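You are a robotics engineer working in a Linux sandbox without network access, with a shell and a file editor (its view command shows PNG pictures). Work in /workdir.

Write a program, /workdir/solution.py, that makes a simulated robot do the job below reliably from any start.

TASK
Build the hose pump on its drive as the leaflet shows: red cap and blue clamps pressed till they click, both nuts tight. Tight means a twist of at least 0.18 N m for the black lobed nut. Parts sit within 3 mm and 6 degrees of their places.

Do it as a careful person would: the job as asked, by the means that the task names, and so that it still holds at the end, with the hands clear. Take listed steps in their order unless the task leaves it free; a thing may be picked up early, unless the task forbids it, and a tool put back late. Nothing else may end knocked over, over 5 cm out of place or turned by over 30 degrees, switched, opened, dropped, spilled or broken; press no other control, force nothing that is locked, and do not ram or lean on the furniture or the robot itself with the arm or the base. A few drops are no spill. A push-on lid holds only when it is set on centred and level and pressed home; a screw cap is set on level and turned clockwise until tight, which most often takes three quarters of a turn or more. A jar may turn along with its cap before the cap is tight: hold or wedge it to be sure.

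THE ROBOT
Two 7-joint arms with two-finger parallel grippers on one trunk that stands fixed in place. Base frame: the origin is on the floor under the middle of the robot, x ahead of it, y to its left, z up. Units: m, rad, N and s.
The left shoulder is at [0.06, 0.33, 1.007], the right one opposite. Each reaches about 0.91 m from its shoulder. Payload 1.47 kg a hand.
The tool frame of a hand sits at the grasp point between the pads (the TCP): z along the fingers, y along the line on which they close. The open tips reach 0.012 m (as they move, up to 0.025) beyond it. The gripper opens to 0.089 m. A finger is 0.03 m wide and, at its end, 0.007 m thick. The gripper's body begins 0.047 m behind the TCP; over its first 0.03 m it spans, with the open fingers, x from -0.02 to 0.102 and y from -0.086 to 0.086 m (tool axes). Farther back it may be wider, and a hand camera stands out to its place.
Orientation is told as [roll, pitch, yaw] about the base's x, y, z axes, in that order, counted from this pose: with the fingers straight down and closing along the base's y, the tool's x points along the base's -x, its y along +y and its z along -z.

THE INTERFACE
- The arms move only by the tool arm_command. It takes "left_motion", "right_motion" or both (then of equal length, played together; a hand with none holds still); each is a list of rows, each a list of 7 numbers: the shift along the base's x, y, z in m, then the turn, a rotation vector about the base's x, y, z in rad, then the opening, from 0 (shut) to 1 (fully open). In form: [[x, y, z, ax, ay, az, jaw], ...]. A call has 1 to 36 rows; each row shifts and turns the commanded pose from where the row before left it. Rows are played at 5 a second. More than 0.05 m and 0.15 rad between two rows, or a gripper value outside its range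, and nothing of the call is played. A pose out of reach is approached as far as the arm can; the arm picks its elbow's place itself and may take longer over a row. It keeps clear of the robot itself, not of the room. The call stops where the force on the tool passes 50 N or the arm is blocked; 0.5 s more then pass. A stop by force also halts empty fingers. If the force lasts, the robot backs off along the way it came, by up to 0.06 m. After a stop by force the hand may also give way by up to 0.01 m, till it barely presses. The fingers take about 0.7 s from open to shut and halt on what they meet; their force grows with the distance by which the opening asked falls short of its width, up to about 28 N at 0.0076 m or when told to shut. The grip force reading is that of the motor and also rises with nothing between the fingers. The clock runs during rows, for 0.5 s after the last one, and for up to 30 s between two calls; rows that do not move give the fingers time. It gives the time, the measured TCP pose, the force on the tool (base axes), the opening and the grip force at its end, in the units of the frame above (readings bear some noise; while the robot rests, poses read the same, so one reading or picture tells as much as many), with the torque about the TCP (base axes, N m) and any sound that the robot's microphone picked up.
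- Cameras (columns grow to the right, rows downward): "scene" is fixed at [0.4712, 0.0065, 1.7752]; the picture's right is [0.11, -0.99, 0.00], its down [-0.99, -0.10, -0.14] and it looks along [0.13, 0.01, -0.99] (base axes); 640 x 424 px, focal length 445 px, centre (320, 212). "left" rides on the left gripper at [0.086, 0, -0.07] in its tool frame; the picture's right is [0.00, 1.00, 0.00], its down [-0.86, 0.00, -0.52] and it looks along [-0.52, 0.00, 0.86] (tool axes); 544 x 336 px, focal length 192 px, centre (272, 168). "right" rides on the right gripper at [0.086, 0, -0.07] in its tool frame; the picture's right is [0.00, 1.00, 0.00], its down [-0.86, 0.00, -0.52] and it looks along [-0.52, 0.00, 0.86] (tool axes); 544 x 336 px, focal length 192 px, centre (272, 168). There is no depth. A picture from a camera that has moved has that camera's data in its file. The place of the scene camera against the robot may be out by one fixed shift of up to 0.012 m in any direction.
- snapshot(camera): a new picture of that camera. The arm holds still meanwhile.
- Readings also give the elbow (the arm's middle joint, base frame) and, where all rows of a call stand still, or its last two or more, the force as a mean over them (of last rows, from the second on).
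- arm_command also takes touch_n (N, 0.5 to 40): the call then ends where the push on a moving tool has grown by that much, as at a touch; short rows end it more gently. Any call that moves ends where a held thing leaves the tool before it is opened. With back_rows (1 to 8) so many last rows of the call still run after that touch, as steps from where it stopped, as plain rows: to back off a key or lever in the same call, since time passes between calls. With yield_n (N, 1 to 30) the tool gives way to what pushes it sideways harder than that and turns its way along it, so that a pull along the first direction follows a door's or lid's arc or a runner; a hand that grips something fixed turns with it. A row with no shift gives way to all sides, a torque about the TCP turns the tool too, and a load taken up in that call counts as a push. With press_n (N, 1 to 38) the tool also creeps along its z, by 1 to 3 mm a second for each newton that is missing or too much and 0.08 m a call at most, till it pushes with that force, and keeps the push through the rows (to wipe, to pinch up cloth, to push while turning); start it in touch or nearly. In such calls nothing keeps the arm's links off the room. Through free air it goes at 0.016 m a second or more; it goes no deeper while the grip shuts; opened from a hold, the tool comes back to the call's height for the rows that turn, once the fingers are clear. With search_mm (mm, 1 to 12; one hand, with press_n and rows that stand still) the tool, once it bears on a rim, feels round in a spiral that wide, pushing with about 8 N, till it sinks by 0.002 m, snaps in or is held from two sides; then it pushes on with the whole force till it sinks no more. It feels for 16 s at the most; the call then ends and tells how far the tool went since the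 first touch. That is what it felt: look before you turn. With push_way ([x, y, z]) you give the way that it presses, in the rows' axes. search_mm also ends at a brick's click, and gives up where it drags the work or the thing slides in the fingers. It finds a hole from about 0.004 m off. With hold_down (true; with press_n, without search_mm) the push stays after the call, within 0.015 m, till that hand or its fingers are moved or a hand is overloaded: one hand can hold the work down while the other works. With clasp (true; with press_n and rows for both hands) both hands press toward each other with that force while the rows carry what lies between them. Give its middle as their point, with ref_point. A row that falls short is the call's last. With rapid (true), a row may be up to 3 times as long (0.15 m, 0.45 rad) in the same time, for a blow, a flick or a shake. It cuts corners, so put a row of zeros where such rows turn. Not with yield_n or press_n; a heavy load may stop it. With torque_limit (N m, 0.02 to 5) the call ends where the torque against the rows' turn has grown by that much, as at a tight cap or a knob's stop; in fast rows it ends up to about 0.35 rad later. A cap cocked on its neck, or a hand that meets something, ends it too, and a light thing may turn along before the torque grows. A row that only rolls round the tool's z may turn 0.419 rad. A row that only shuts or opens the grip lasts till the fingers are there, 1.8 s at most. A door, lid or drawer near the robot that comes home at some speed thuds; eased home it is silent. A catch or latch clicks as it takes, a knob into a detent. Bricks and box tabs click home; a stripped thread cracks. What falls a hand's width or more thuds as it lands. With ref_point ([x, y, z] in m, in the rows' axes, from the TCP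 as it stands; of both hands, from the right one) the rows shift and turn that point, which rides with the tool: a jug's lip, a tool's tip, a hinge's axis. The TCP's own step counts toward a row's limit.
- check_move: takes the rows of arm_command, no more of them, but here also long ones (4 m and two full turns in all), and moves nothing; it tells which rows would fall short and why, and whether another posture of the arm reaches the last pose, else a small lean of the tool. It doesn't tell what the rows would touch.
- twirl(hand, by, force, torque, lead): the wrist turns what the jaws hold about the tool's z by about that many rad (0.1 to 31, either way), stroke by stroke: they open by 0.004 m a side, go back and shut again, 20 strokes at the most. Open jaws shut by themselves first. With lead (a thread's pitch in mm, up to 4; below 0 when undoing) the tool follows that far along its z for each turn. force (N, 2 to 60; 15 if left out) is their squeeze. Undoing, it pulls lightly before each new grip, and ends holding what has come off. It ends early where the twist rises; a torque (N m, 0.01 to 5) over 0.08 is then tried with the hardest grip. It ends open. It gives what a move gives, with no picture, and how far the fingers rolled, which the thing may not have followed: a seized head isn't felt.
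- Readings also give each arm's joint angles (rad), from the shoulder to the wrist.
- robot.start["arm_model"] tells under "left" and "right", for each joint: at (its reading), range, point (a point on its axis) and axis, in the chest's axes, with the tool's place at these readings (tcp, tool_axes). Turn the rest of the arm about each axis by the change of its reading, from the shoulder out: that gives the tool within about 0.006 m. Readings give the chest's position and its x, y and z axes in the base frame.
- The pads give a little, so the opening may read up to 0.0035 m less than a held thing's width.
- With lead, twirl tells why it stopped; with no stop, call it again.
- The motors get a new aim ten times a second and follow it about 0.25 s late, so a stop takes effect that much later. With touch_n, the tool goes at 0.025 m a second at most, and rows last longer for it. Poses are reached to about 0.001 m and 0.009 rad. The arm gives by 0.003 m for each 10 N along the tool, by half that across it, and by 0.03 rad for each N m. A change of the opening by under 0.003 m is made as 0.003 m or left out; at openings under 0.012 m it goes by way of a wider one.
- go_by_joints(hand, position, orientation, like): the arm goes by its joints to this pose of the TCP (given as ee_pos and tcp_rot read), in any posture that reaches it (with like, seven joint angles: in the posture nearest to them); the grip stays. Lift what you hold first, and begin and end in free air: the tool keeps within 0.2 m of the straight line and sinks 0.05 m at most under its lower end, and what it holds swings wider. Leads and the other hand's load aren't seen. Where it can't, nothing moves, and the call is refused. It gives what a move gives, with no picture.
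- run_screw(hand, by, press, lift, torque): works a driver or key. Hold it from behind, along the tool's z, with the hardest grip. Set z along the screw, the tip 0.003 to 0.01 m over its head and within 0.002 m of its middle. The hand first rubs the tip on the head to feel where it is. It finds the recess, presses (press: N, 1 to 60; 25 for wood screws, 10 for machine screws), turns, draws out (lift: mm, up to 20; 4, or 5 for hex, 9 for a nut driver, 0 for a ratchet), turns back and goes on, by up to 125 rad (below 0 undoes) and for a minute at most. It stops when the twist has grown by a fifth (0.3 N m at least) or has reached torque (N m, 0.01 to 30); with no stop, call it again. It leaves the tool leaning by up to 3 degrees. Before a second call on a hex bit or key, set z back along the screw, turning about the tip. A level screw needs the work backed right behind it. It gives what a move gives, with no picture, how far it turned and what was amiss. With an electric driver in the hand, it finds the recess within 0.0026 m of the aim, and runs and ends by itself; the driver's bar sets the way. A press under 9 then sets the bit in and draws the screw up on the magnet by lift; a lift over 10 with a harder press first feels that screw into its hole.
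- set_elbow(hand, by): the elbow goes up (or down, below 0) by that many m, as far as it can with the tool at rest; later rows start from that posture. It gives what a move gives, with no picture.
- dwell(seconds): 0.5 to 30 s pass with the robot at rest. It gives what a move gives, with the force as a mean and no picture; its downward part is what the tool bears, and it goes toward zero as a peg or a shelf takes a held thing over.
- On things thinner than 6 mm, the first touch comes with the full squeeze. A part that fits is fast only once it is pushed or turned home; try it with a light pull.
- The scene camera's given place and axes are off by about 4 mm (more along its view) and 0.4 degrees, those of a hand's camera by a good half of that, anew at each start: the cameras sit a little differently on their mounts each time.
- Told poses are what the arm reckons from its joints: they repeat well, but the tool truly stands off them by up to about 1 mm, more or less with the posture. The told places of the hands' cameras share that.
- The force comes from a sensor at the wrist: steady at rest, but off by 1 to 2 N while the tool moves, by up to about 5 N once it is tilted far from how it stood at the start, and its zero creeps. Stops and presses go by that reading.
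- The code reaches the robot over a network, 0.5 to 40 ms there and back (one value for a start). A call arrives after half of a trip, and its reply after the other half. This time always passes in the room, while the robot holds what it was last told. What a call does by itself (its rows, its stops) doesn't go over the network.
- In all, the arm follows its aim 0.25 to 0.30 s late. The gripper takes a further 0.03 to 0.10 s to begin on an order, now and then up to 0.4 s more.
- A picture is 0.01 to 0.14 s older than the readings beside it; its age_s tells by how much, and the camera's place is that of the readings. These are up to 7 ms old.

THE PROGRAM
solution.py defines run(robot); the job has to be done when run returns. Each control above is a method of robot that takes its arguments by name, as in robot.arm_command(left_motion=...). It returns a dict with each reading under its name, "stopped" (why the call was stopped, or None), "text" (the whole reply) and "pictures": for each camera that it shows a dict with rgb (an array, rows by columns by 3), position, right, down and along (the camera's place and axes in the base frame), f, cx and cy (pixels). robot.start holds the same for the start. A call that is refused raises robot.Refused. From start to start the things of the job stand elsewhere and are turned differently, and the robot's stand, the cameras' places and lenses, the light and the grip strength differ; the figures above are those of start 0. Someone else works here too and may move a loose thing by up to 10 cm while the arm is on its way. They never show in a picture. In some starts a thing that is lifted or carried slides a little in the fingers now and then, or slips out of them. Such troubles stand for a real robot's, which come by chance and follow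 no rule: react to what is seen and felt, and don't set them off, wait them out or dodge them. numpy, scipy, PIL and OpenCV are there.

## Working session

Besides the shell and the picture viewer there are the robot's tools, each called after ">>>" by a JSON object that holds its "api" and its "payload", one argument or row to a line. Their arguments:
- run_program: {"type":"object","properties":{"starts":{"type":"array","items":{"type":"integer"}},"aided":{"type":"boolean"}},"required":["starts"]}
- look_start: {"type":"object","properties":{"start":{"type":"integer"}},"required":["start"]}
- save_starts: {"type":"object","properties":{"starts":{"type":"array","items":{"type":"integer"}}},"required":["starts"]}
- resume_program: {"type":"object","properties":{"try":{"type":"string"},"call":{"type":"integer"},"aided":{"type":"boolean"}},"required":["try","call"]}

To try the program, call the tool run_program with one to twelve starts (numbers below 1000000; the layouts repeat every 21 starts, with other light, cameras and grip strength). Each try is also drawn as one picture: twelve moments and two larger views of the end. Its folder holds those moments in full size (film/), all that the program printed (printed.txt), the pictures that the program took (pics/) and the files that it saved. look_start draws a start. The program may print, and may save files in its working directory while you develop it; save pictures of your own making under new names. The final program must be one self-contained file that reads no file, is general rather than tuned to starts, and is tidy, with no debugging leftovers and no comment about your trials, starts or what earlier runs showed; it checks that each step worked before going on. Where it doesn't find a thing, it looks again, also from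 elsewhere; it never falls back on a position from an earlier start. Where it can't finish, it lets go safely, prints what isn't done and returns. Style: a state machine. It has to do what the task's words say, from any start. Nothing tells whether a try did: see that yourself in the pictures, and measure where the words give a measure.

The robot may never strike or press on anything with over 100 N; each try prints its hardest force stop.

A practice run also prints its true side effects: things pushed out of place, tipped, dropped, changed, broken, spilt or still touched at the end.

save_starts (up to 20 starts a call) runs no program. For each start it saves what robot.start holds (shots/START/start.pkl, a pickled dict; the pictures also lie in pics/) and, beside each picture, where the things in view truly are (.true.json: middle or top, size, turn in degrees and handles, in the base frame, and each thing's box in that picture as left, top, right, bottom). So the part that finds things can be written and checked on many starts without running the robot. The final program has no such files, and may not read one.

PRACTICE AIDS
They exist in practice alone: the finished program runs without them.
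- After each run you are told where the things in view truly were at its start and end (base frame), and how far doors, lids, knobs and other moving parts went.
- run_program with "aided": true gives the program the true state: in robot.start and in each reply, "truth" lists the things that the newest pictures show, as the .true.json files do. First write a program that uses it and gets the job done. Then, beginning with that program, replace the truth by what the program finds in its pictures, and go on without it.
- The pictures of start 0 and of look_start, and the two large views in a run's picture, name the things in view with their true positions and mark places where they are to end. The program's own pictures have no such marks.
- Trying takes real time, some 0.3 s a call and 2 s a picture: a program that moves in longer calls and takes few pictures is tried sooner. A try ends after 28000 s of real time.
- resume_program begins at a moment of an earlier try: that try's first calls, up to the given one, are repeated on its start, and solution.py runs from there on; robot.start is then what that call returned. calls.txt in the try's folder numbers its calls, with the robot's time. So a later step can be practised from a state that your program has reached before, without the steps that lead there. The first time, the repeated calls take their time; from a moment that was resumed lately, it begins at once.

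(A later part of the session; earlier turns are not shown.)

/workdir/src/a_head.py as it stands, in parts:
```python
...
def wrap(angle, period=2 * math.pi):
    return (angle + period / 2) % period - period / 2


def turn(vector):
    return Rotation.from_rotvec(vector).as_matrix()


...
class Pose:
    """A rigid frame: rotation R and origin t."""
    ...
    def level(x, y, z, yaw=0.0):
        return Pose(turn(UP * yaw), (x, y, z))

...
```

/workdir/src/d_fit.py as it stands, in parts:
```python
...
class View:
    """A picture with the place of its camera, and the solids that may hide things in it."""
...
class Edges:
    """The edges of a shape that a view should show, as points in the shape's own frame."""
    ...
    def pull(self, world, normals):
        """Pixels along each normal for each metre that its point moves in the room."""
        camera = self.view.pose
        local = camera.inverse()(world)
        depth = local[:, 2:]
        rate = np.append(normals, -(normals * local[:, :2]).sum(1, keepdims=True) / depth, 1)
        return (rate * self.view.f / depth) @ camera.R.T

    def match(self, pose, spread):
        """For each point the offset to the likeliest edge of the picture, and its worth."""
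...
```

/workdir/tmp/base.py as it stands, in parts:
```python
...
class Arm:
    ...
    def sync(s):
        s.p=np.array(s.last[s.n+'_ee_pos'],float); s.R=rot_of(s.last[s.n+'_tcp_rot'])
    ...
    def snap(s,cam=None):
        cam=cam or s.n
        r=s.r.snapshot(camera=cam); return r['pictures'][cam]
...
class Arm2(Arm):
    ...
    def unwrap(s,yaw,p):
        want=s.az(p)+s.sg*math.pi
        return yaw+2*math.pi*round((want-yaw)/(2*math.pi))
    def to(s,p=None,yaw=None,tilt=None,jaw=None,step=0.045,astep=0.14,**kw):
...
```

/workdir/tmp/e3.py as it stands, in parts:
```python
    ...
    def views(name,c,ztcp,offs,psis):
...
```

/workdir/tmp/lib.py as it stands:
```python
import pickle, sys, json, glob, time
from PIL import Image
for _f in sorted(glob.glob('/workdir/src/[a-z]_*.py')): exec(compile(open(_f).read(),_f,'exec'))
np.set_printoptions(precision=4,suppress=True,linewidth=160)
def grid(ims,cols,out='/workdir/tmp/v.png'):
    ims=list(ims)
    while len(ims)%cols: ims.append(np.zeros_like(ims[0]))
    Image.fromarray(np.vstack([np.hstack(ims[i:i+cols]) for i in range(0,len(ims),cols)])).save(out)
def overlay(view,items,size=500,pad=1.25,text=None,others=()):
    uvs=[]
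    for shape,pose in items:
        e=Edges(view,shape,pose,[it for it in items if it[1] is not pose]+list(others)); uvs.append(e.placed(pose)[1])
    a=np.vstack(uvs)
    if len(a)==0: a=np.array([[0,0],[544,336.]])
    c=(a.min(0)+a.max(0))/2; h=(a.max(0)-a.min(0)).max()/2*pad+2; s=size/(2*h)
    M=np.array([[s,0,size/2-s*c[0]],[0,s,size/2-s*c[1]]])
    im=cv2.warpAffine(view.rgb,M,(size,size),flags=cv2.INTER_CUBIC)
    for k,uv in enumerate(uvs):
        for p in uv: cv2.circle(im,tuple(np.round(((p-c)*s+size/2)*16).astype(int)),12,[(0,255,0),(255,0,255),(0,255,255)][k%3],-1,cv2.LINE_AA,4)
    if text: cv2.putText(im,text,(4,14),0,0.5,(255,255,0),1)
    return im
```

```bash
cd /workdir; cat > tmp/t1.py <<'E'
exec(open('/workdir/tmp/lib.py').read())
V=pickle.load(open('/workdir/runs/008_start8/views.pkl','rb'))
R0=np.diag([-1.,1,-1])
s_,c_=0.5165,math.sqrt(1-0.5165**2)
NOM=Pose(np.array([[0,1,0],[-c_,0,-s_],[-s_,0,c_]]).T,(0.0855,0,-0.07))
mount=Pose(turn(np.array([-.3,-.25,.16])*DEG),[0.0005,0.0022,0.0013])
p0=Pose.level(0.485,0.434,.74,109.7*DEG)
for pic in V[:16]:
    v=View(pic,mount); r=pic['r']
    v.told=Pose(Rotation.from_euler('xyz',r['left_tcp_rot']).as_matrix()@R0,r['left_ee_pos'])@NOM
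    p=p0
    for sp in [4,3,2,1.5,1,1,1]:
        e=Edges(v,ROTOR,p)
        w,nr,off,worth=e.match(p,sp); g=e.pull(w,nr)
        J=np.c_[g,np.cross(w-p.t,g)[:,2]]; wt=e.weights*worth*np.exp(-0.5*(off/sp)**2)
        x=np.linalg.solve(J.T@(J*wt[:,None])+np.diag(0.25/np.array([.003,.003,.003,.03])**2),J.T@(wt*off))
        p=Pose(turn(UP*x[3])@p.R,p.t+x[:3])
    print(pic['name'],r['time'],np.round((p.t-p0.t)*1000,2),round(wrap(p.yaw-p0.yaw)/DEG,2),r['left_joint angles'],r['left_tcp_rot'])
ims=[]
for pic in V[-5:]+[V[16],V[20],V[23]]: ims.append(cv2.resize(pic['rgb'],None,fx=1.4,fy=1.4,interpolation=cv2.INTER_CUBIC))
grid(ims,2)
E
python3 tmp/t1.py
```

```text
rotor45 5.6 [0.44 1.24 2.03] 0.33 [1.688, -0.6, -1.93, 2.255, -0.799, 0.829, -1.824] [-0.002, 0.0, 1.023]
rotor45 8.1 [0.45 1.22 2.07] 0.3 [1.688, -0.6, -1.93, 2.255, -0.799, 0.829, -1.824] [-0.002, 0.0, 1.023]
rotor90 10.9 [0.33 1.15 2.19] 0.05 [1.714, -0.438, -2.005, 2.33, -0.627, 0.716, -1.166] [-0.004, 0.0, 1.808]
rotor135 13.6 [0.37 1.1  2.39] 0.4 [1.805, -0.295, -2.096, 2.4, -0.438, 0.634, -0.497] [-0.004, 0.002, 2.595]
rotor180 16.4 [0.54 1.05 2.23] -0.15 [1.958, -0.213, -2.217, 2.433, -0.305, 0.597, 0.223] [0.0, 0.005, -2.904]
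rotor225 19.1 [0.5  0.88 2.3 ] 0.04 [2.133, -0.208, -2.353, 2.407, -0.262, 0.606, 1.009] [-0.002, -0.002, -2.119]
rotor270 21.9 [0.5  0.96 2.51] -0.28 [2.229, -0.239, -2.435, 2.356, -0.26, 0.618, 1.803] [0.0, -0.003, -1.332]
rotor315 24.6 [0.74 0.8  2.66] -0.04 [2.358, -0.262, -2.571, 2.302, -0.239, 0.634, 2.562] [0.0, 0.002, -0.546]
rotor270 27.4 [0.42 0.57 2.21] -0.33 [2.272, -0.234, -2.473, 2.354, -0.258, 0.62, 1.805] [0.0, 0.005, -1.335]
rotor180 31.3 [0.53 1.07 2.24] 0.02 [1.93, -0.223, -2.187, 2.428, -0.326, 0.607, 0.241] [-0.002, 0.002, -2.904]
rotor90 35.4 [0.56 1.18 2.24] -0.23 [1.707, -0.449, -1.995, 2.327, -0.639, 0.724, -1.155] [-0.002, 0.0, 1.808]
rotor45 38.2 [0.3  1.31 2.24] -0.22 [1.682, -0.609, -1.925, 2.255, -0.812, 0.834, -1.81] [0.002, -0.002, 1.026]
rotor20 40.5 [0.3  1.16 2.19] 0.34 [1.676, -0.689, -1.88, 2.229, -0.892, 0.897, -2.183] [0.002, -0.002, 0.588]
rotor45 42.9 [0.23 1.28 2.3 ] -0.01 [1.682, -0.607, -1.927, 2.253, -0.803, 0.833, -1.82] [-0.002, 0.003, 1.022]
elbow 45.0 [0.26 1.31 2.29] 0.12 [1.59, -0.838, -1.782, 2.227, -1.028, 1.009, -1.684] [-0.002, 0.003, 1.025]
elbow 47.0 [0.29 1.19 2.24] -0.09 [1.705, -0.571, -1.955, 2.258, -0.761, 0.808, -1.848] [-0.002, 0.003, 1.023]
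```

View /workdir/tmp/v.png

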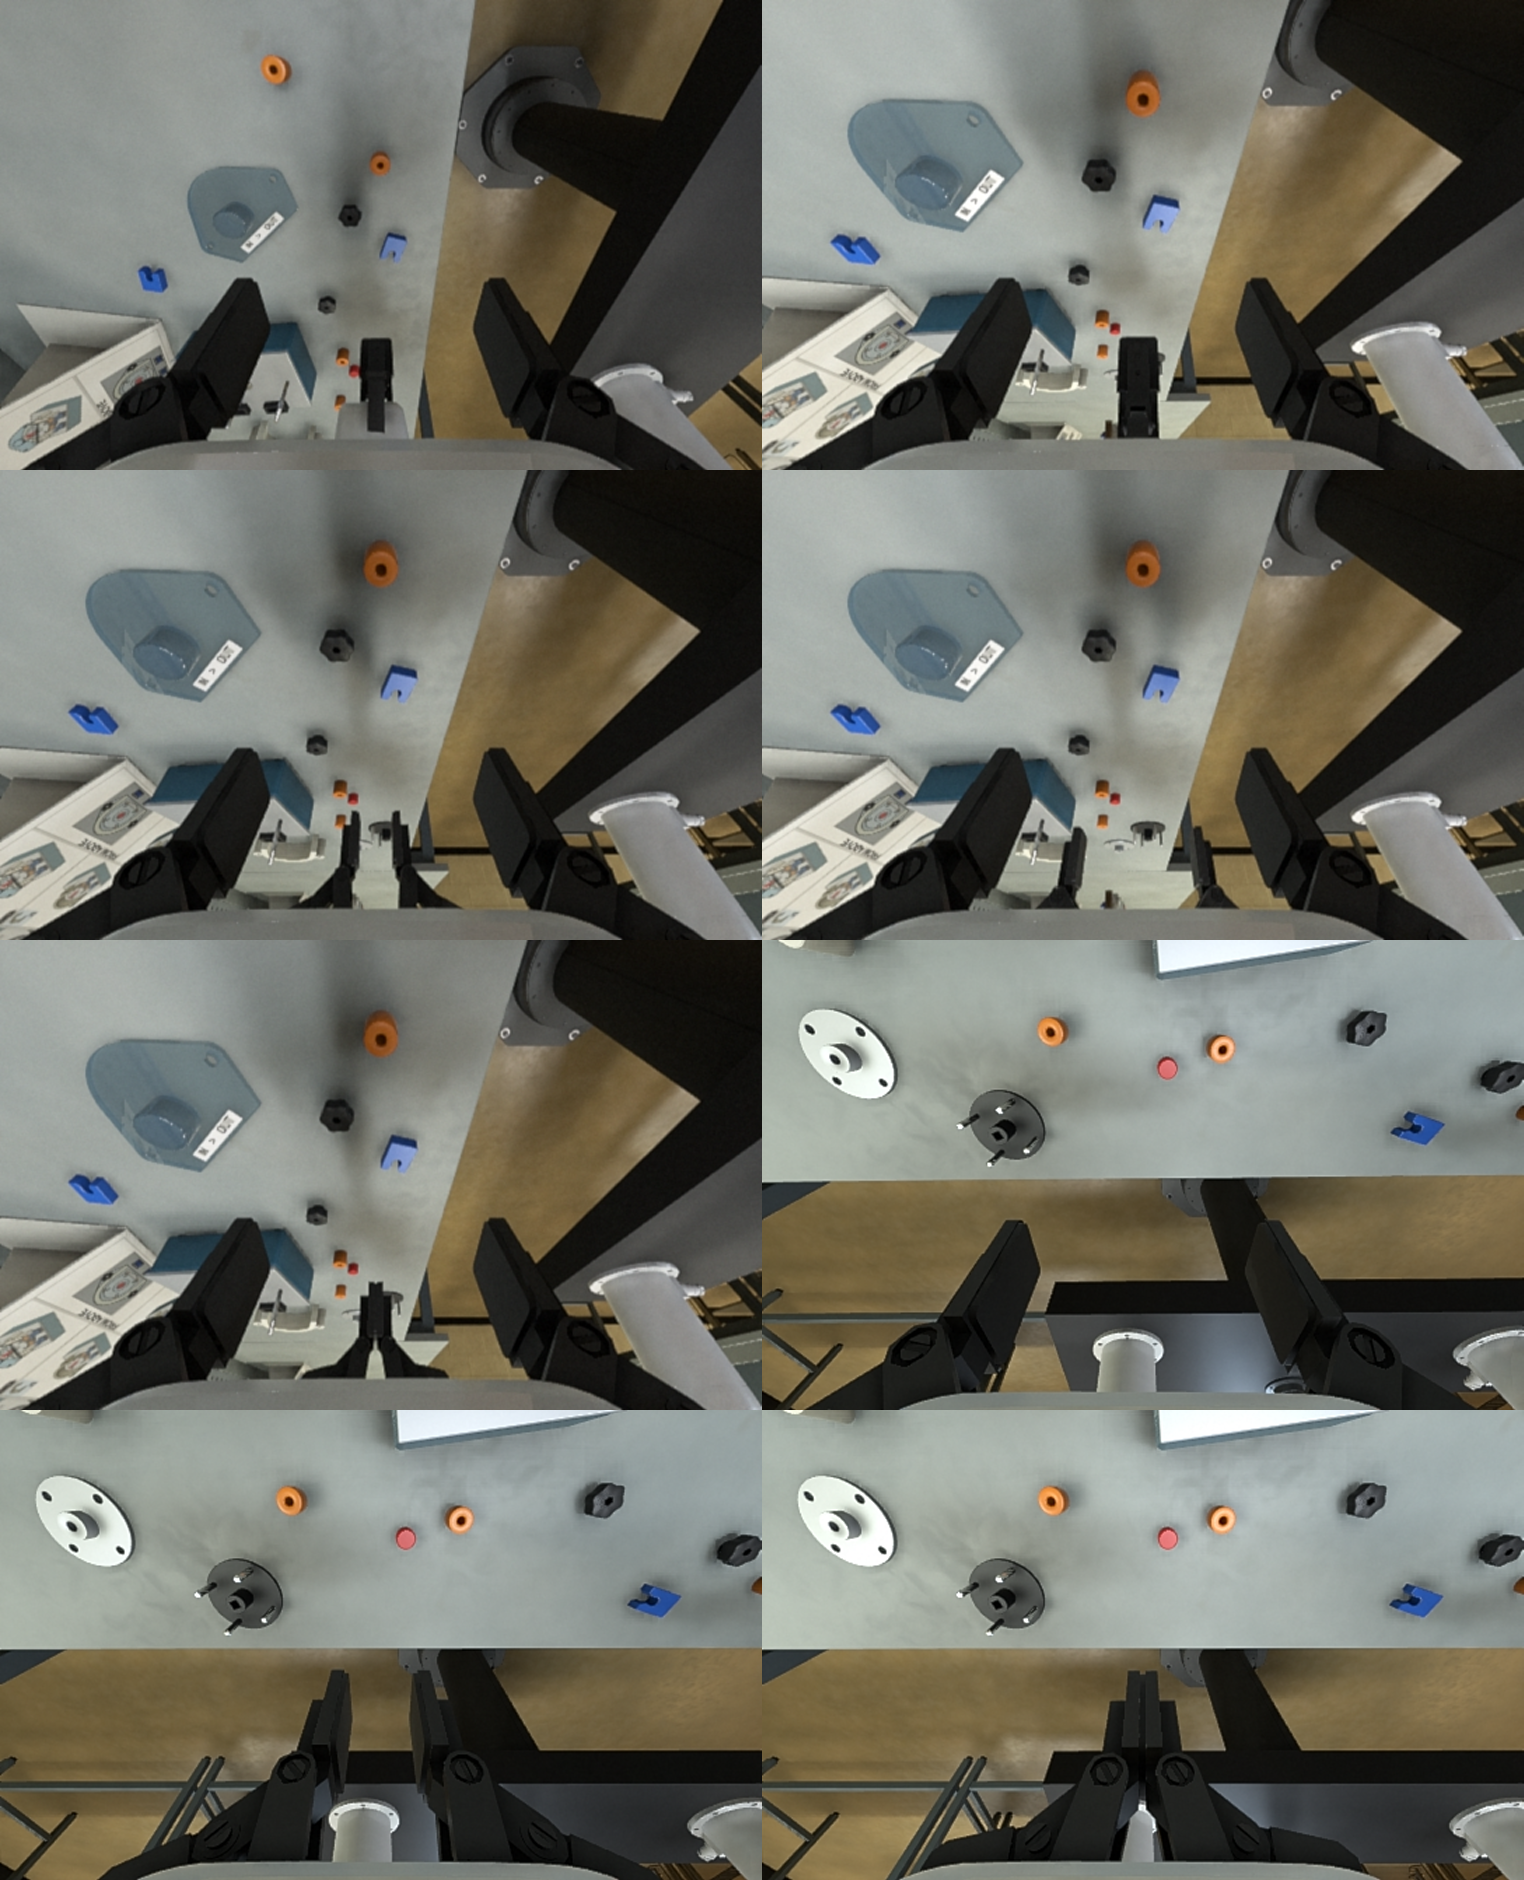

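```bash
cd /workdir; cat > tmp/e5.py <<'E'
def run(robot):
    L=Arm2(robot,'left')
    d=robot.start['truth'][0]; print(d)
    yaw=math.radians(d['yaw']); c=np.array(d['centre'])+0.004*np.array([-math.sin(yaw),math.cos(yaw),0])
    def pr(t,r): print(t,r['time'],r['left_ee_pos'],r['left_tcp_rot'],r['left_contact_force'],r['left_ft_torque'],r['left_width'],r['left_gripper_force'],r['stopped'],r['left_joint angles'])
    y=L.unwrap(yaw-math.pi/2,c)
    r=robot.go_by_joints(hand='left',position=[0.55,0.25,0.95],orientation=[0,0,3.1],like=[0.1,0.4,0,1.5,0,1.2,0]); print(r['text']); L.last=r; L.sync(); L.yaw=3.1
    pr('a',L.to([c[0],c[1],0.9],y,jaw=0.35))
    pr('b',L.to([c[0],c[1],0.828]))
    pr('c',L.to(jaw=0)); L.snap()
    pr('dw',robot.dwell(seconds=1))
    pr('drag',L.to(L.p+[-0.015,0,0],step=0.004))
    pr('dw',robot.dwell(seconds=1))
    pr('lift',L.to(L.p+[0,0,0.01],step=0.004))
    pr('dw',robot.dwell(seconds=1)); L.snap()
    pr('down',L.to(L.p+[0,0,-0.01],step=0.004))
    pr('drag',L.to(L.p+[-0.02,0.06,0],step=0.005))
    pr('turn',L.to(yaw=L.yaw+0.7,astep=0.05))
    pr('dw',robot.dwell(seconds=1)); L.snap()
    pr('open',L.to(jaw=0.35))
    pr('up',L.to(L.p+[0,0,0.1]))
    L.snap()
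    R=Arm2(robot,'right')
    L.to([0.5,0.15,0.95],math.pi,jaw=0.3)
    R.to([0.5,-0.17,1.0],-1.5*math.pi,0)
    R.to([0.5,-0.05,1.08],-1.5*math.pi,-0.9); R.snap()
    L.to(yaw=math.pi/2); R.snap()
    L.to(yaw=1.5*math.pi,jaw=1); R.snap()
E
cat tmp/base.py tmp/e5.py > solution.py
```

```text
(no output)
```

>>> {"api": "run_program", "payload": {
  "starts": [15],
  "aided": true
}}

```text
start 15: the program ran to its end; ended at 47 s after 27 calls; force stops 0; side effects: none; picture: runs/009_start15/film.png
truly, at the start (base frame, m): pump drive middle [0.701, 0.22, 0.796], turned -90.0 degrees; cream pump track middle [0.785, 0.446, 0.758], turned 4.0 degrees; black pump rotor middle [0.562, 0.333, 0.756], turned -1.0 degrees; orange roller middle [0.812, 0.225, 0.75], turned 175.0 degrees; orange roller middle [0.631, -0.191, 0.75], turned -156.0 degrees; orange roller middle [0.532, -0.095, 0.75], turned 2.0 degrees; orange roller middle [0.563, 0.218, 0.75], turned -23.0 degrees; silver rotor plate middle [0.635, 0.51, 0.749], turned 75.0 degrees; clear pump cover middle [0.776, -0.009, 0.754], turned 151.0 degrees; blue tube clamp middle [0.557, 0.061, 0.746], turned 152.0 degrees; black lobed nut middle [0.526, -0.044, 0.748], turned -176.0 degrees; blue tube clamp middle [0.585, -0.07, 0.746], turned 142.0 degrees; black lobed nut middle [0.7, 0.105, 0.748], turned 43.0 degrees; red rotor cap middle [0.527, 0.176, 0.747], turned -87.0 degrees
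truly, at the end (base frame, m): pump drive middle [0.669, 0.273, 0.796], turned -90.0 degrees; cream pump track middle [0.785, 0.446, 0.758], turned 4.0 degrees; black pump rotor middle [0.562, 0.333, 0.756], turned -1.0 degrees; orange roller middle [0.812, 0.225, 0.75], turned 175.0 degrees; orange roller middle [0.631, -0.191, 0.75], turned -156.0 degrees; orange roller middle [0.532, -0.095, 0.75], turned 2.0 degrees; orange roller middle [0.563, 0.218, 0.75], turned -23.0 degrees; silver rotor plate middle [0.635, 0.51, 0.749], turned 75.0 degrees; clear pump cover middle [0.776, -0.009, 0.754], turned 151.0 degrees; blue tube clamp middle [0.557, 0.061, 0.746], turned 152.0 degrees; black lobed nut middle [0.526, -0.044, 0.748], turned -176.0 degrees; blue tube clamp middle [0.585, -0.07, 0.746], turned 142.0 degrees; black lobed nut middle [0.7, 0.105, 0.748], turned 43.0 degrees; red rotor cap middle [0.527, 0.176, 0.747], turned -87.0 degrees
ht_width: 0.0889
right_gripper_force: 0.0
right_joint angles: [0.632, -0.176, 0.059, 1.953, 0.01, 1.365, -2.454]
right_elbow: [0.0578, -0.327, 1.3051]
chest position: [-0.0001, -0.0003, 1.0069]
chest axes: [[1.0, 0.0, 0.0], [0.0, 1.0, 0.0], [0.0, 0.0, 1.0]]
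a 5.8 [0.7057, 0.2202, 0.9024] [-0.003, 0.005, 3.14] [0.0, 0.0, 0.1] [0.01, 0.01, 0.0] 0.0308 0.1 None [0.175, 0.705, -0.007, 1.223, 0.0, 1.208, 0.168]
b 7.6 [0.7052, 0.2202, 0.829] [-0.003, 0.005, 3.14] [-0.1, 0.1, 0.3] [0.0, -0.02, 0.01] 0.0308 0.1 None [0.175, 0.773, -0.005, 1.323, 0.0, 1.04, 0.169]
c 8.7 [0.7052, 0.2201, 0.829] [-0.003, 0.005, 3.14] [-0.1, -0.1, 0.1] [0.02, 0.02, 0.0] 0.0082 28.4 None [0.173, 0.773, -0.005, 1.323, 0.0, 1.04, 0.169]
dw 10.2 [0.7052, 0.2201, 0.829] [-0.003, 0.005, 3.142] [0.0, -0.6, 0.2] [0.01, -0.05, 0.04] 0.0082 28.2 None [0.175, 0.773, -0.005, 1.323, 0.0, 1.04, 0.169]
drag 11.6 [0.694, 0.2207, 0.8281] [-0.004, 0.017, -3.14] [10.6, -0.4, 0.0] [0.03, -0.29, 0.01] 0.0082 27.9 None [0.178, 0.719, -0.007, 1.421, -0.002, 0.986, 0.175]
dw 13.1 [0.694, 0.2207, 0.8281] [-0.004, 0.017, -3.141] [10.6, -0.2, 0.1] [0.02, -0.27, 0.0] 0.0082 27.6 None [0.178, 0.719, -0.007, 1.419, -0.002, 0.986, 0.175]
lift 14.2 [0.6885, 0.2213, 0.8287] [-0.005, -0.002, 3.142] [5.7, -0.4, -9.3] [0.03, -0.09, 0.0] 0.0082 27.4 None [0.178, 0.714, -0.007, 1.424, -0.002, 1.005, 0.173]
dw 15.8 [0.6885, 0.2213, 0.8287] [-0.005, -0.002, 3.142] [5.7, -0.3, -8.8] [0.0, -0.07, 0.0] 0.0082 27.6 None [0.178, 0.714, -0.005, 1.424, -0.002, 1.005, 0.173]
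down 16.9 [0.6885, 0.2213, 0.8287] [-0.005, -0.002, -3.141] [-4.8, 2.7, 0.1] [0.05, 0.21, 0.01] 0.0082 27.8 None [0.178, 0.716, -0.007, 1.421, -0.002, 1.007, 0.175]
drag 20.1 [0.6694, 0.2699, 0.8253] [0.01, 0.002, 3.128] [0.4, -9.2, 0.1] [-0.08, -0.01, -0.05] 0.0082 27.8 None [0.099, 0.627, -0.005, 1.581, 0.017, 0.932, 0.072]
turn 23.6 [0.6704, 0.2712, 0.8262] [0.009, -0.009, -2.461] [0.4, -8.2, 0.1] [-0.1, 0.01, -0.12] 0.0113 27.4 None [0.197, 0.634, -0.133, 1.573, 0.112, 0.941, 0.707]
dw 25.1 [0.6704, 0.2712, 0.8262] [0.009, -0.007, -2.461] [0.1, -8.0, 0.1] [-0.15, 0.03, -0.11] 0.0113 28.3 None [0.199, 0.634, -0.133, 1.573, 0.112, 0.942, 0.707]
open 26.5 [0.6706, 0.271, 0.8264] [0.009, -0.007, -2.461] [0.1, -0.1, 0.2] [0.02, 0.01, 0.01] 0.0308 0.0 None [0.199, 0.635, -0.133, 1.571, 0.112, 0.942, 0.707]
up 27.7 [0.67, 0.2797, 0.9276] [-0.002, 0.005, -2.447] [-0.4, -0.3, -0.2] [0.06, -0.06, 0.0] 0.0308 0.0 None [0.202, 0.518, -0.157, 1.457, 0.079, 1.169, 0.73]
```

```bash
cd /workdir; cat runs/009*/printed.txt; ls runs/009*/pics/*.png runs/009*/film
```

```text
{'name': 'pump drive', 'centre': [0.701, 0.22, 0.796], 'size': [0.16, 0.132, 0.113], 'yaw': -90.0, 'tilt': 0, 'foot_top_z': [0.74, 0.853]}
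time: 3.7
left_ee_pos: [0.5498, 0.2502, 0.9498]
left_tcp_rot: [0.0, -0.004, 3.103]
left_contact_force: [0.0, 0.1, -0.1]
left_ft_torque: [-0.01, 0.0, 0.0]
left_width: 0.0889
left_gripper_force: 0.1
left_joint angles: [0.166, 0.106, -0.005, 1.963, 0.002, 1.075, 0.122]
left_elbow: [0.1421, 0.3161, 1.2932]
right_ee_pos: [0.3874, -0.0553, 1.0637]
right_tcp_rot: [0.0, 0.0, 0.0]
right_contact_force: [0.0, 0.3, 0.3]
right_ft_torque: [-0.05, 0.0, -0.01]
right_width: 0.0889
right_gripper_force: 0.0
right_joint angles: [0.632, -0.176, 0.059, 1.953, 0.01, 1.365, -2.454]
right_elbow: [0.0578, -0.327, 1.3051]
chest position: [-0.0001, -0.0003, 1.0069]
chest axes: [[1.0, 0.0, 0.0], [0.0, 1.0, 0.0], [0.0, 0.0, 1.0]]
a 5.8 [0.7057, 0.2202, 0.9024] [-0.003, 0.005, 3.14] [0.0, 0.0, 0.1] [0.01, 0.01, 0.0] 0.0308 0.1 None [0.175, 0.705, -0.007, 1.223, 0.0, 1.208, 0.168]
b 7.6 [0.7052, 0.2202, 0.829] [-0.003, 0.005, 3.14] [-0.1, 0.1, 0.3] [0.0, -0.02, 0.01] 0.0308 0.1 None [0.175, 0.773, -0.005, 1.323, 0.0, 1.04, 0.169]
c 8.7 [0.7052, 0.2201, 0.829] [-0.003, 0.005, 3.14] [-0.1, -0.1, 0.1] [0.02, 0.02, 0.0] 0.0082 28.4 None [0.173, 0.773, -0.005, 1.323, 0.0, 1.04, 0.169]
dw 10.2 [0.7052, 0.2201, 0.829] [-0.003, 0.005, 3.142] [0.0, -0.6, 0.2] [0.01, -0.05, 0.04] 0.0082 28.2 None [0.175, 0.773, -0.005, 1.323, 0.0, 1.04, 0.169]
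drag 11.6 [0.694, 0.2207, 0.8281] [-0.004, 0.017, -3.14] [10.6, -0.4, 0.0] [0.03, -0.29, 0.01] 0.0082 27.9 None [0.178, 0.719, -0.007, 1.421, -0.002, 0.986, 0.175]
dw 13.1 [0.694, 0.2207, 0.8281] [-0.004, 0.017, -3.141] [10.6, -0.2, 0.1] [0.02, -0.27, 0.0] 0.0082 27.6 None [0.178, 0.719, -0.007, 1.419, -0.002, 0.986, 0.175]
lift 14.2 [0.6885, 0.2213, 0.8287] [-0.005, -0.002, 3.142] [5.7, -0.4, -9.3] [0.03, -0.09, 0.0] 0.0082 27.4 None [0.178, 0.714, -0.007, 1.424, -0.002, 1.005, 0.173]
dw 15.8 [0.6885, 0.2213, 0.8287] [-0.005, -0.002, 3.142] [5.7, -0.3, -8.8] [0.0, -0.07, 0.0] 0.0082 27.6 None [0.178, 0.714, -0.005, 1.424, -0.002, 1.005, 0.173]
down 16.9 [0.6885, 0.2213, 0.8287] [-0.005, -0.002, -3.141] [-4.8, 2.7, 0.1] [0.05, 0.21, 0.01] 0.0082 27.8 None [0.178, 0.716, -0.007, 1.421, -0.002, 1.007, 0.175]
drag 20.1 [0.6694, 0.2699, 0.8253] [0.01, 0.002, 3.128] [0.4, -9.2, 0.1] [-0.08, -0.01, -0.05] 0.0082 27.8 None [0.099, 0.627, -0.005, 1.581, 0.017, 0.932, 0.072]
turn 23.6 [0.6704, 0.2712, 0.8262] [0.009, -0.009, -2.461] [0.4, -8.2, 0.1] [-0.1, 0.01, -0.12] 0.0113 27.4 None [0.197, 0.634, -0.133, 1.573, 0.112, 0.941, 0.707]
dw 25.1 [0.6704, 0.2712, 0.8262] [0.009, -0.007, -2.461] [0.1, -8.0, 0.1] [-0.15, 0.03, -0.11] 0.0113 28.3 None [0.199, 0.634, -0.133, 1.573, 0.112, 0.942, 0.707]
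open 26.5 [0.6706, 0.271, 0.8264] [0.009, -0.007, -2.461] [0.1, -0.1, 0.2] [0.02, 0.01, 0.01] 0.0308 0.0 None [0.199, 0.635, -0.133, 1.571, 0.112, 0.942, 0.707]
up 27.7 [0.67, 0.2797, 0.9276] [-0.002, 0.005, -2.447] [-0.4, -0.3, -0.2] [0.06, -0.06, 0.0] 0.0308 0.0 None [0.202, 0.518, -0.157, 1.457, 0.079, 1.169, 0.73]
runs/009_start15/pics/000_left.png
runs/009_start15/pics/000_right.png
runs/009_start15/pics/000_scene.png
runs/009_start15/pics/006_left.png
runs/009_start15/pics/013_left.png
runs/009_start15/pics/020_left.png
runs/009_start15/pics/023_left.png
runs/009_start15/pics/029_right.png
runs/009_start15/pics/032_right.png
runs/009_start15/pics/035_right.png

runs/009_start15/film:
00_0s.png
01_6s.png
02_12s.png
03_12s.png
04_17s.png
05_24s.png
06_30s.png
07_37s.png
08_42s.png
09_42s.png
10_47s.png
11_47s.png
```

```bash
cd /workdir; ls; ls src tmp runs; cat src/a_head.py src/b_shapes.py
```

```text
pics
runs
shots
solution.py
src
start0
tmp
runs:
002_start1
003_start0
004_start8
005_start8
006_start8
007_start8
008_start8
009_start15

src:
a_head.py
b_shapes.py
c_models.py
d_fit.py

tmp:
base.py
crops.py
dims.py
e1.py
e2.py
e3.py
e4.py
e5.py
kin.py
lib.py
mount8False.pkl
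mount8True.pkl
ortho.py
sheet.py
sheet0.png
sheet1.png
sheet2.png
sheet3.png
show.py
t1.py
v.png
v2.png
v3.png
v4.png
import math
from functools import cached_property

import cv2
import numpy as np
from scipy.spatial.transform import Rotation

MM = 1e-3
DEG = math.pi / 180
BENCH_Z = 0.74
UP = np.array([0.0, 0.0, 1.0])


# ---------------------------------------------------------------- poses

def wrap(angle, period=2 * math.pi):
    return (angle + period / 2) % period - period / 2


def turn(vector):
    return Rotation.from_rotvec(vector).as_matrix()


def heading(angle):
    return np.array([math.cos(angle), math.sin(angle), 0.0])


class Pose:
    """A rigid frame: rotation R and origin t."""

    def __init__(self, R=np.eye(3), t=(0, 0, 0)):
        self.R = np.array(R, float)
        self.t = np.array(t, float)

    @staticmethod
    def level(x, y, z, yaw=0.0):
        return Pose(turn(UP * yaw), (x, y, z))

    def __matmul__(self, other):
        return Pose(self.R @ other.R, self.R @ other.t + self.t)

    def __call__(self, points):
        return np.asarray(points) @ self.R.T + self.t

    def inverse(self):
        return Pose(self.R.T, -self.R.T @ self.t)

    def shifted(self, shift):
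        return Pose(self.R, self.t + shift)

    @property
    def yaw(self):
        return math.atan2(self.R[1, 0], self.R[0, 0])

    @property
    def lean(self):
        return math.acos(np.clip(self.R[2, 2], -1, 1))


# ---------------------------------------------------------------- shapes (outlines in mm)

def arc(x, y, radius, first, last, count):
    angles = np.radians(np.linspace(first, last, count))
    return np.stack([x + radius * np.cos(angles), y + radius * np.sin(angles)], 1)


def circle(radius, x=0.0, y=0.0):
    return arc(x, y, radius, 0, 360, 49)[:-1]


def box(width, depth, x=0.0, y=0.0):
    return np.array([[-1, -1], [1, -1], [1, 1], [-1, 1]]) * [width / 2, depth / 2] + [x, y]


def along_outline(loop, spacing):
    """Evenly spaced points on a closed outline, and its direction at each."""
    sides = np.roll(loop, -1, 0) - loop
    lengths = np.linalg.norm(sides, axis=1)
    ends = np.cumsum(lengths)
    count = max(12, round(ends[-1] / spacing))
    at = (np.arange(count) + 0.5) * ends[-1] / count
    side = np.searchsorted(ends, at)
    ways = sides[side] / lengths[side, None]
    return loop[side] + ways * (at - ends[side] + lengths[side])[:, None], ways


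class Prism:
    """An anticlockwise outline, with holes, drawn out from z0 to z1."""
    CELL = 0.25 * MM
    SKIN = 0.4 * MM

    def __init__(self, outline, z0, z1, holes=(), foot=True, top=True):
        self.loops = [np.array(outline, float) * MM] + [np.array(h, float)[::-1] * MM for h in holes]
        self.z0, self.z1, self.foot, self.top = z0 * MM, z1 * MM, foot, top
        self.low = np.append(self.loops[0].min(0), self.z0)
        self.high = np.append(self.loops[0].max(0), self.z1)

    @cached_property
    def core(self):
        """Raster of the section, less a skin so that grazing rays pass."""
        width, height = np.ceil((self.high - self.low)[:2] / self.CELL).astype(int) + 1
        raster = np.zeros((height, width), np.uint8)
        loops = [np.round((loop - self.low[:2]) / self.CELL).astype(np.int32) for loop in self.loops]
        cv2.fillPoly(raster, loops, 1)
        return cv2.erode(raster, np.ones((5, 5), np.uint8), borderValue=0) > 0

    def blocks(self, points, eye):
        """Which of the lines from the points to the eye pass through the prism."""
        way = eye - points
        way = np.where(np.abs(way) < 1e-9, 1e-9, way)
        a, b = (self.low + self.SKIN - points) / way, (self.high - self.SKIN - points) / way
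        enter = np.maximum(np.minimum(a, b).max(1), 0)
        leave = np.minimum(np.maximum(a, b).min(1), 1)
        hit = enter < leave
        if hit.any():
            steps = enter[hit, None] + (leave - enter)[hit, None] * np.linspace(0, 1, 20)
            xy = points[hit, None, :2] + steps[..., None] * way[hit, None, :2]
            cell = np.round((xy - self.low[:2]) / self.CELL).astype(int)
            hit[hit] = self.core[cell[..., 1], cell[..., 0]].any(1)
        return hit

    def edges(self, eye, pixel):
        """Points, directions and weights of the edges that face the eye."""
        found = []
        for index, loop in enumerate(self.loops):
            xy, ways = along_outline(loop, 2.5 * pixel)
            outward = np.stack([ways[:, 1], -ways[:, 0]], 1)
            sight = np.append(eye[:2] - xy, np.full((len(xy), 1), eye[2] - self.z1), 1)
            facing = (sight[:, :2] * outward).sum(1) / np.linalg.norm(sight, axis=1)
            wall = facing * (self.z1 - self.z0) / pixel
            flat = np.append(ways, np.zeros((len(xy), 1)), 1)
            thin = (wall > 1) & (wall < 3)
            if self.top:
                z = np.where((wall > 0) & (wall < 3), (self.z0 + self.z1) / 2, self.z1)
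                found.append((np.append(xy, z[:, None], 1), flat, np.where(thin, 0.25, 1.0), (index, 0)))
            if self.foot:
                keep = (wall >= 3) | ((wall < 0) & (eye[2] < self.z0))
                z = np.full((keep.sum(), 1), self.z0)
                found.append((np.append(xy[keep], z, 1), flat[keep], np.full(keep.sum(), 0.4), (index, 1)))
            sides = np.roll(loop, -1, 0) - loop
            sides /= np.linalg.norm(sides, axis=1)[:, None]
            seen = ((eye[:2] - loop) * np.stack([sides[:, 1], -sides[:, 0]], 1)).sum(1) > 0
            sharp = (sides * np.roll(sides, 1, 0)).sum(1) < 0.7
            for corner in loop[(seen != np.roll(seen, 1)) | (sharp & seen)]:
                sight = eye - np.append(corner, self.z1)
                count = int((self.z1 - self.z0) * np.linalg.norm(sight[:2]) / np.linalg.norm(sight) / (2.5 * pixel))
                z = self.z0 + (np.arange(count) + 0.5) / max(count, 1) * (self.z1 - self.z0)
                points = np.append(np.tile(corner, (count, 1)), z[:, None], 1)
                found.append((points, np.tile(UP, (count, 1)), np.full(count, 0.7), (index, 2)))
        return found
```

```bash
cd /workdir; cat src/c_models.py src/d_fit.py
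```

```text
PIN_XY = [29.0 * np.array([math.cos(a), math.sin(a)]) for a in np.radians([45, 135, 225, 315])]
DECK = 56.0
STUD_X = 63.0
SOCKET_X, SOCKET_Y = 30.5, -54.0
DRIVE = [Prism(box(160, 132, 0, -4), 4, DECK),
         Prism(circle(11), DECK, DECK + 2, foot=False),
         Prism(box(8, 8), DECK + 2, DECK + 28, foot=False),
         Prism(circle(3.4), DECK + 28, 112.5, foot=False)]
DRIVE += [Prism(circle(2.8, s * STUD_X), DECK, 108, foot=False) for s in (-1, 1)]
DRIVE += [Prism(box(33, 21, s * SOCKET_X, SOCKET_Y), DECK, DECK + 9, [box(25, 13, s * SOCKET_X, SOCKET_Y)]) for s in (-1, 1)]
ROTOR = [Prism(circle(36), 0, 5), Prism(circle(9), 5, 26.5, [box(8.6, 8.6)])] + [Prism(circle(2.9, *xy), 5, 33, foot=False) for xy in PIN_XY]
PLATE = [Prism(circle(36), 0, 4, [circle(3.7, *xy) for xy in PIN_XY]), Prism(circle(11), 4, 17, [circle(4)])]
ROLLER = [Prism(circle(9.75), 0, 20, [circle(3.5)])]
CAP = [Prism(circle(8.4), 0, 14)]
_a = np.radians(np.arange(0, 360, 5))
NUT = [Prism((11.9 + 1.1 * np.cos(6 * _a))[:, None] * np.stack([np.cos(_a), np.sin(_a)], 1), 5, 17, [circle(3.1)]), Prism(circle(7), 0, 5, top=False)]
CLAMP = [Prism([(-12, -16.5), (12, -16.5), (12, 16.5), (6, 16.5), (3.7, 11.5), (4.5, 5.5), (3.2, 2.3), (0, 1), (-3.2, 2.3), (-4.5, 5.5), (-3.7, 11.5), (-6, 16.5), (-12, 16.5)], 0, 12)]
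_half = np.vstack([[(43, -40), (54.5, -40)], arc(STUD_X, 0, 10.5, -147, 147, 28), arc(0, 0, 54.5, 7, 88, 22)])
TRACK = [Prism(np.vstack([_half, _half[::-1] * [-1, 1], arc(0, 0, 43, 180, 0, 46)]), 0, 35.5, [circle(3.7, s * STUD_X) for s in (-1, 1)])]
_half = np.vstack([[(55, -40)], arc(STUD_X, 0, 10.5, -26, 45, 7), arc(0, 0, 55, 45, 88, 12)])
COVER = [Prism(np.vstack([_half, _half[::-1] * [-1, 1]]), 0, 4, [circle(3.7, s * STUD_X) for s in (-1, 1)]),
         Prism(circle(16), 4, 29), Prism(box(70, 11, 0, -31), 4, 4.1)]
# ---------------------------------------------------------------- fitting shapes to pictures

def lookup(image, uv):
    """Bilinear reading of an image at (rows, columns, 2) places; zero outside."""
    return cv2.remap(image, uv.astype(np.float32), None, cv2.INTER_LINEAR)


class View:
    """A picture with the place of its camera, and the solids that may hide things in it."""

    def __init__(self, picture, mount=Pose(), screens=()):
        self.rgb = np.asarray(picture["rgb"])
        axes = np.array([picture["right"], picture["down"], picture["along"]], float).T
        self.told = Pose(Rotation.from_matrix(axes).as_matrix(), picture["position"])
        self.mount = mount
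        self.f = picture["f"]
        self.centre = np.array([picture["cx"], picture["cy"]]) - 0.5
        self.screens = list(screens)

    @property
    def pose(self):
        return self.told @ self.mount

    @cached_property
    def slopes(self):
        image = cv2.GaussianBlur(self.rgb.astype(np.float32), (0, 0), 0.6)
        return cv2.Scharr(image, -1, 1, 0) / 32, cv2.Scharr(image, -1, 0, 1) / 32

    @cached_property
    def grain(self):
        return max(0.8, float(np.median(np.linalg.norm(self.slopes[0], axis=2))))

    def project(self, points):
        local = self.pose.inverse()(points)
        return self.centre + self.f * local[..., :2] / np.maximum(local[..., 2:], 1e-3)

    def inside(self, uv, margin=3):
        height, width = self.rgb.shape[:2]
        return (uv > margin).all(-1) & (uv < (width - 1 - margin, height - 1 - margin)).all(-1)

    def hidden(self, points, solids):
        out = np.zeros(len(points), bool)
        for shape, pose in solids:
            back = pose.inverse()
            local, eye = back(points), back(self.pose.t)
            for prism in shape:
                out |= prism.blocks(local, eye)
        return out

    def contrast(self, uv, normals, offsets):
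        """How strong an edge runs across each normal, at these offsets in pixels."""
        spots = uv[:, None] + normals[:, None] * offsets[:, None]
        tangents = (normals[:, ::-1] * [-1, 1])[:, None]
        slope_u, slope_v = (sum(lookup(s, spots + k * tangents) for k in (-1, 0, 1)) / 3 for s in self.slopes)
        across = slope_u * normals[:, None, :1] + slope_v * normals[:, None, 1:]
        along = slope_u * tangents[..., :1] + slope_v * tangents[..., 1:]
        return np.linalg.norm(across, axis=2), np.linalg.norm(along, axis=2)


class Edges:
    """The edges of a shape that a view should show, as points in the shape's own frame."""

    def __init__(self, view, shape, pose, others=()):
        self.view = view
        eye = pose.inverse()(view.pose.t)
        found, self.tags = [], []
        for k, prism in enumerate(shape):
            middle = pose((prism.low + prism.high) / 2)
            pixel = max(view.pose.inverse()(middle)[2], 0.04) / view.f
            for e in prism.edges(eye, pixel):
                found.append(e); self.tags += [(k, *e[3])] * len(e[0])
        points, ways, weights = (np.concatenate([edge[k] for edge in found]) for k in range(3))
        world = pose(points)
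        keep = view.inside(view.project(world)) & ~view.hidden(world, [(shape, pose)])
        self.possible = weights[keep].sum()
        keep &= ~view.hidden(world, list(others) + view.screens)
        self.points, self.ways, self.weights = points[keep], ways[keep], weights[keep]
        self.tags = np.array(self.tags)[keep].tolist()

    def placed(self, pose):
        """The points in the room and in the picture, and the edges' normals in the picture."""
        world = pose(self.points)
        uv = self.view.project(world)
        way = self.view.project(pose(self.points + 0.5 * MM * self.ways)) - uv
        way /= np.linalg.norm(way, axis=1)[:, None] + 1e-9
        return world, uv, way[:, ::-1] * [1, -1]

    def pull(self, world, normals):
        """Pixels along each normal for each metre that its point moves in the room."""
        camera = self.view.pose
        local = camera.inverse()(world)
        depth = local[:, 2:]
        rate = np.append(normals, -(normals * local[:, :2]).sum(1, keepdims=True) / depth, 1)
        return (rate * self.view.f / depth) @ camera.R.T

    def match(self, pose, spread):
        """For each point the offset to the likeliest edge of the picture, and its worth."""
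        world, uv, normals = self.placed(pose)
        offsets = np.arange(-math.ceil(4 * spread) - 1, math.ceil(4 * spread) + 2) * 0.5
        across, along = self.view.contrast(uv, normals, offsets)
        before, here, after = across[:, :-2], across[:, 1:-1], across[:, 2:]
        clear = np.maximum(here - along[:, 1:-1] - self.view.grain, 0)
        worth = clear / (clear + 4 * self.view.grain) * (here >= before) * (here > after)
        best = np.argmax(worth * np.exp(-0.5 * (offsets[1:-1] / spread) ** 2), 1)
        before, here, after, worth = (a[np.arange(len(best)), best] for a in (before, here, after, worth))
        vertex = 0.25 * (before - after) / np.minimum(before - 2 * here + after, -1e-6)
        return world, normals, offsets[1:-1][best] + np.clip(vertex, -0.25, 0.25), worth
```

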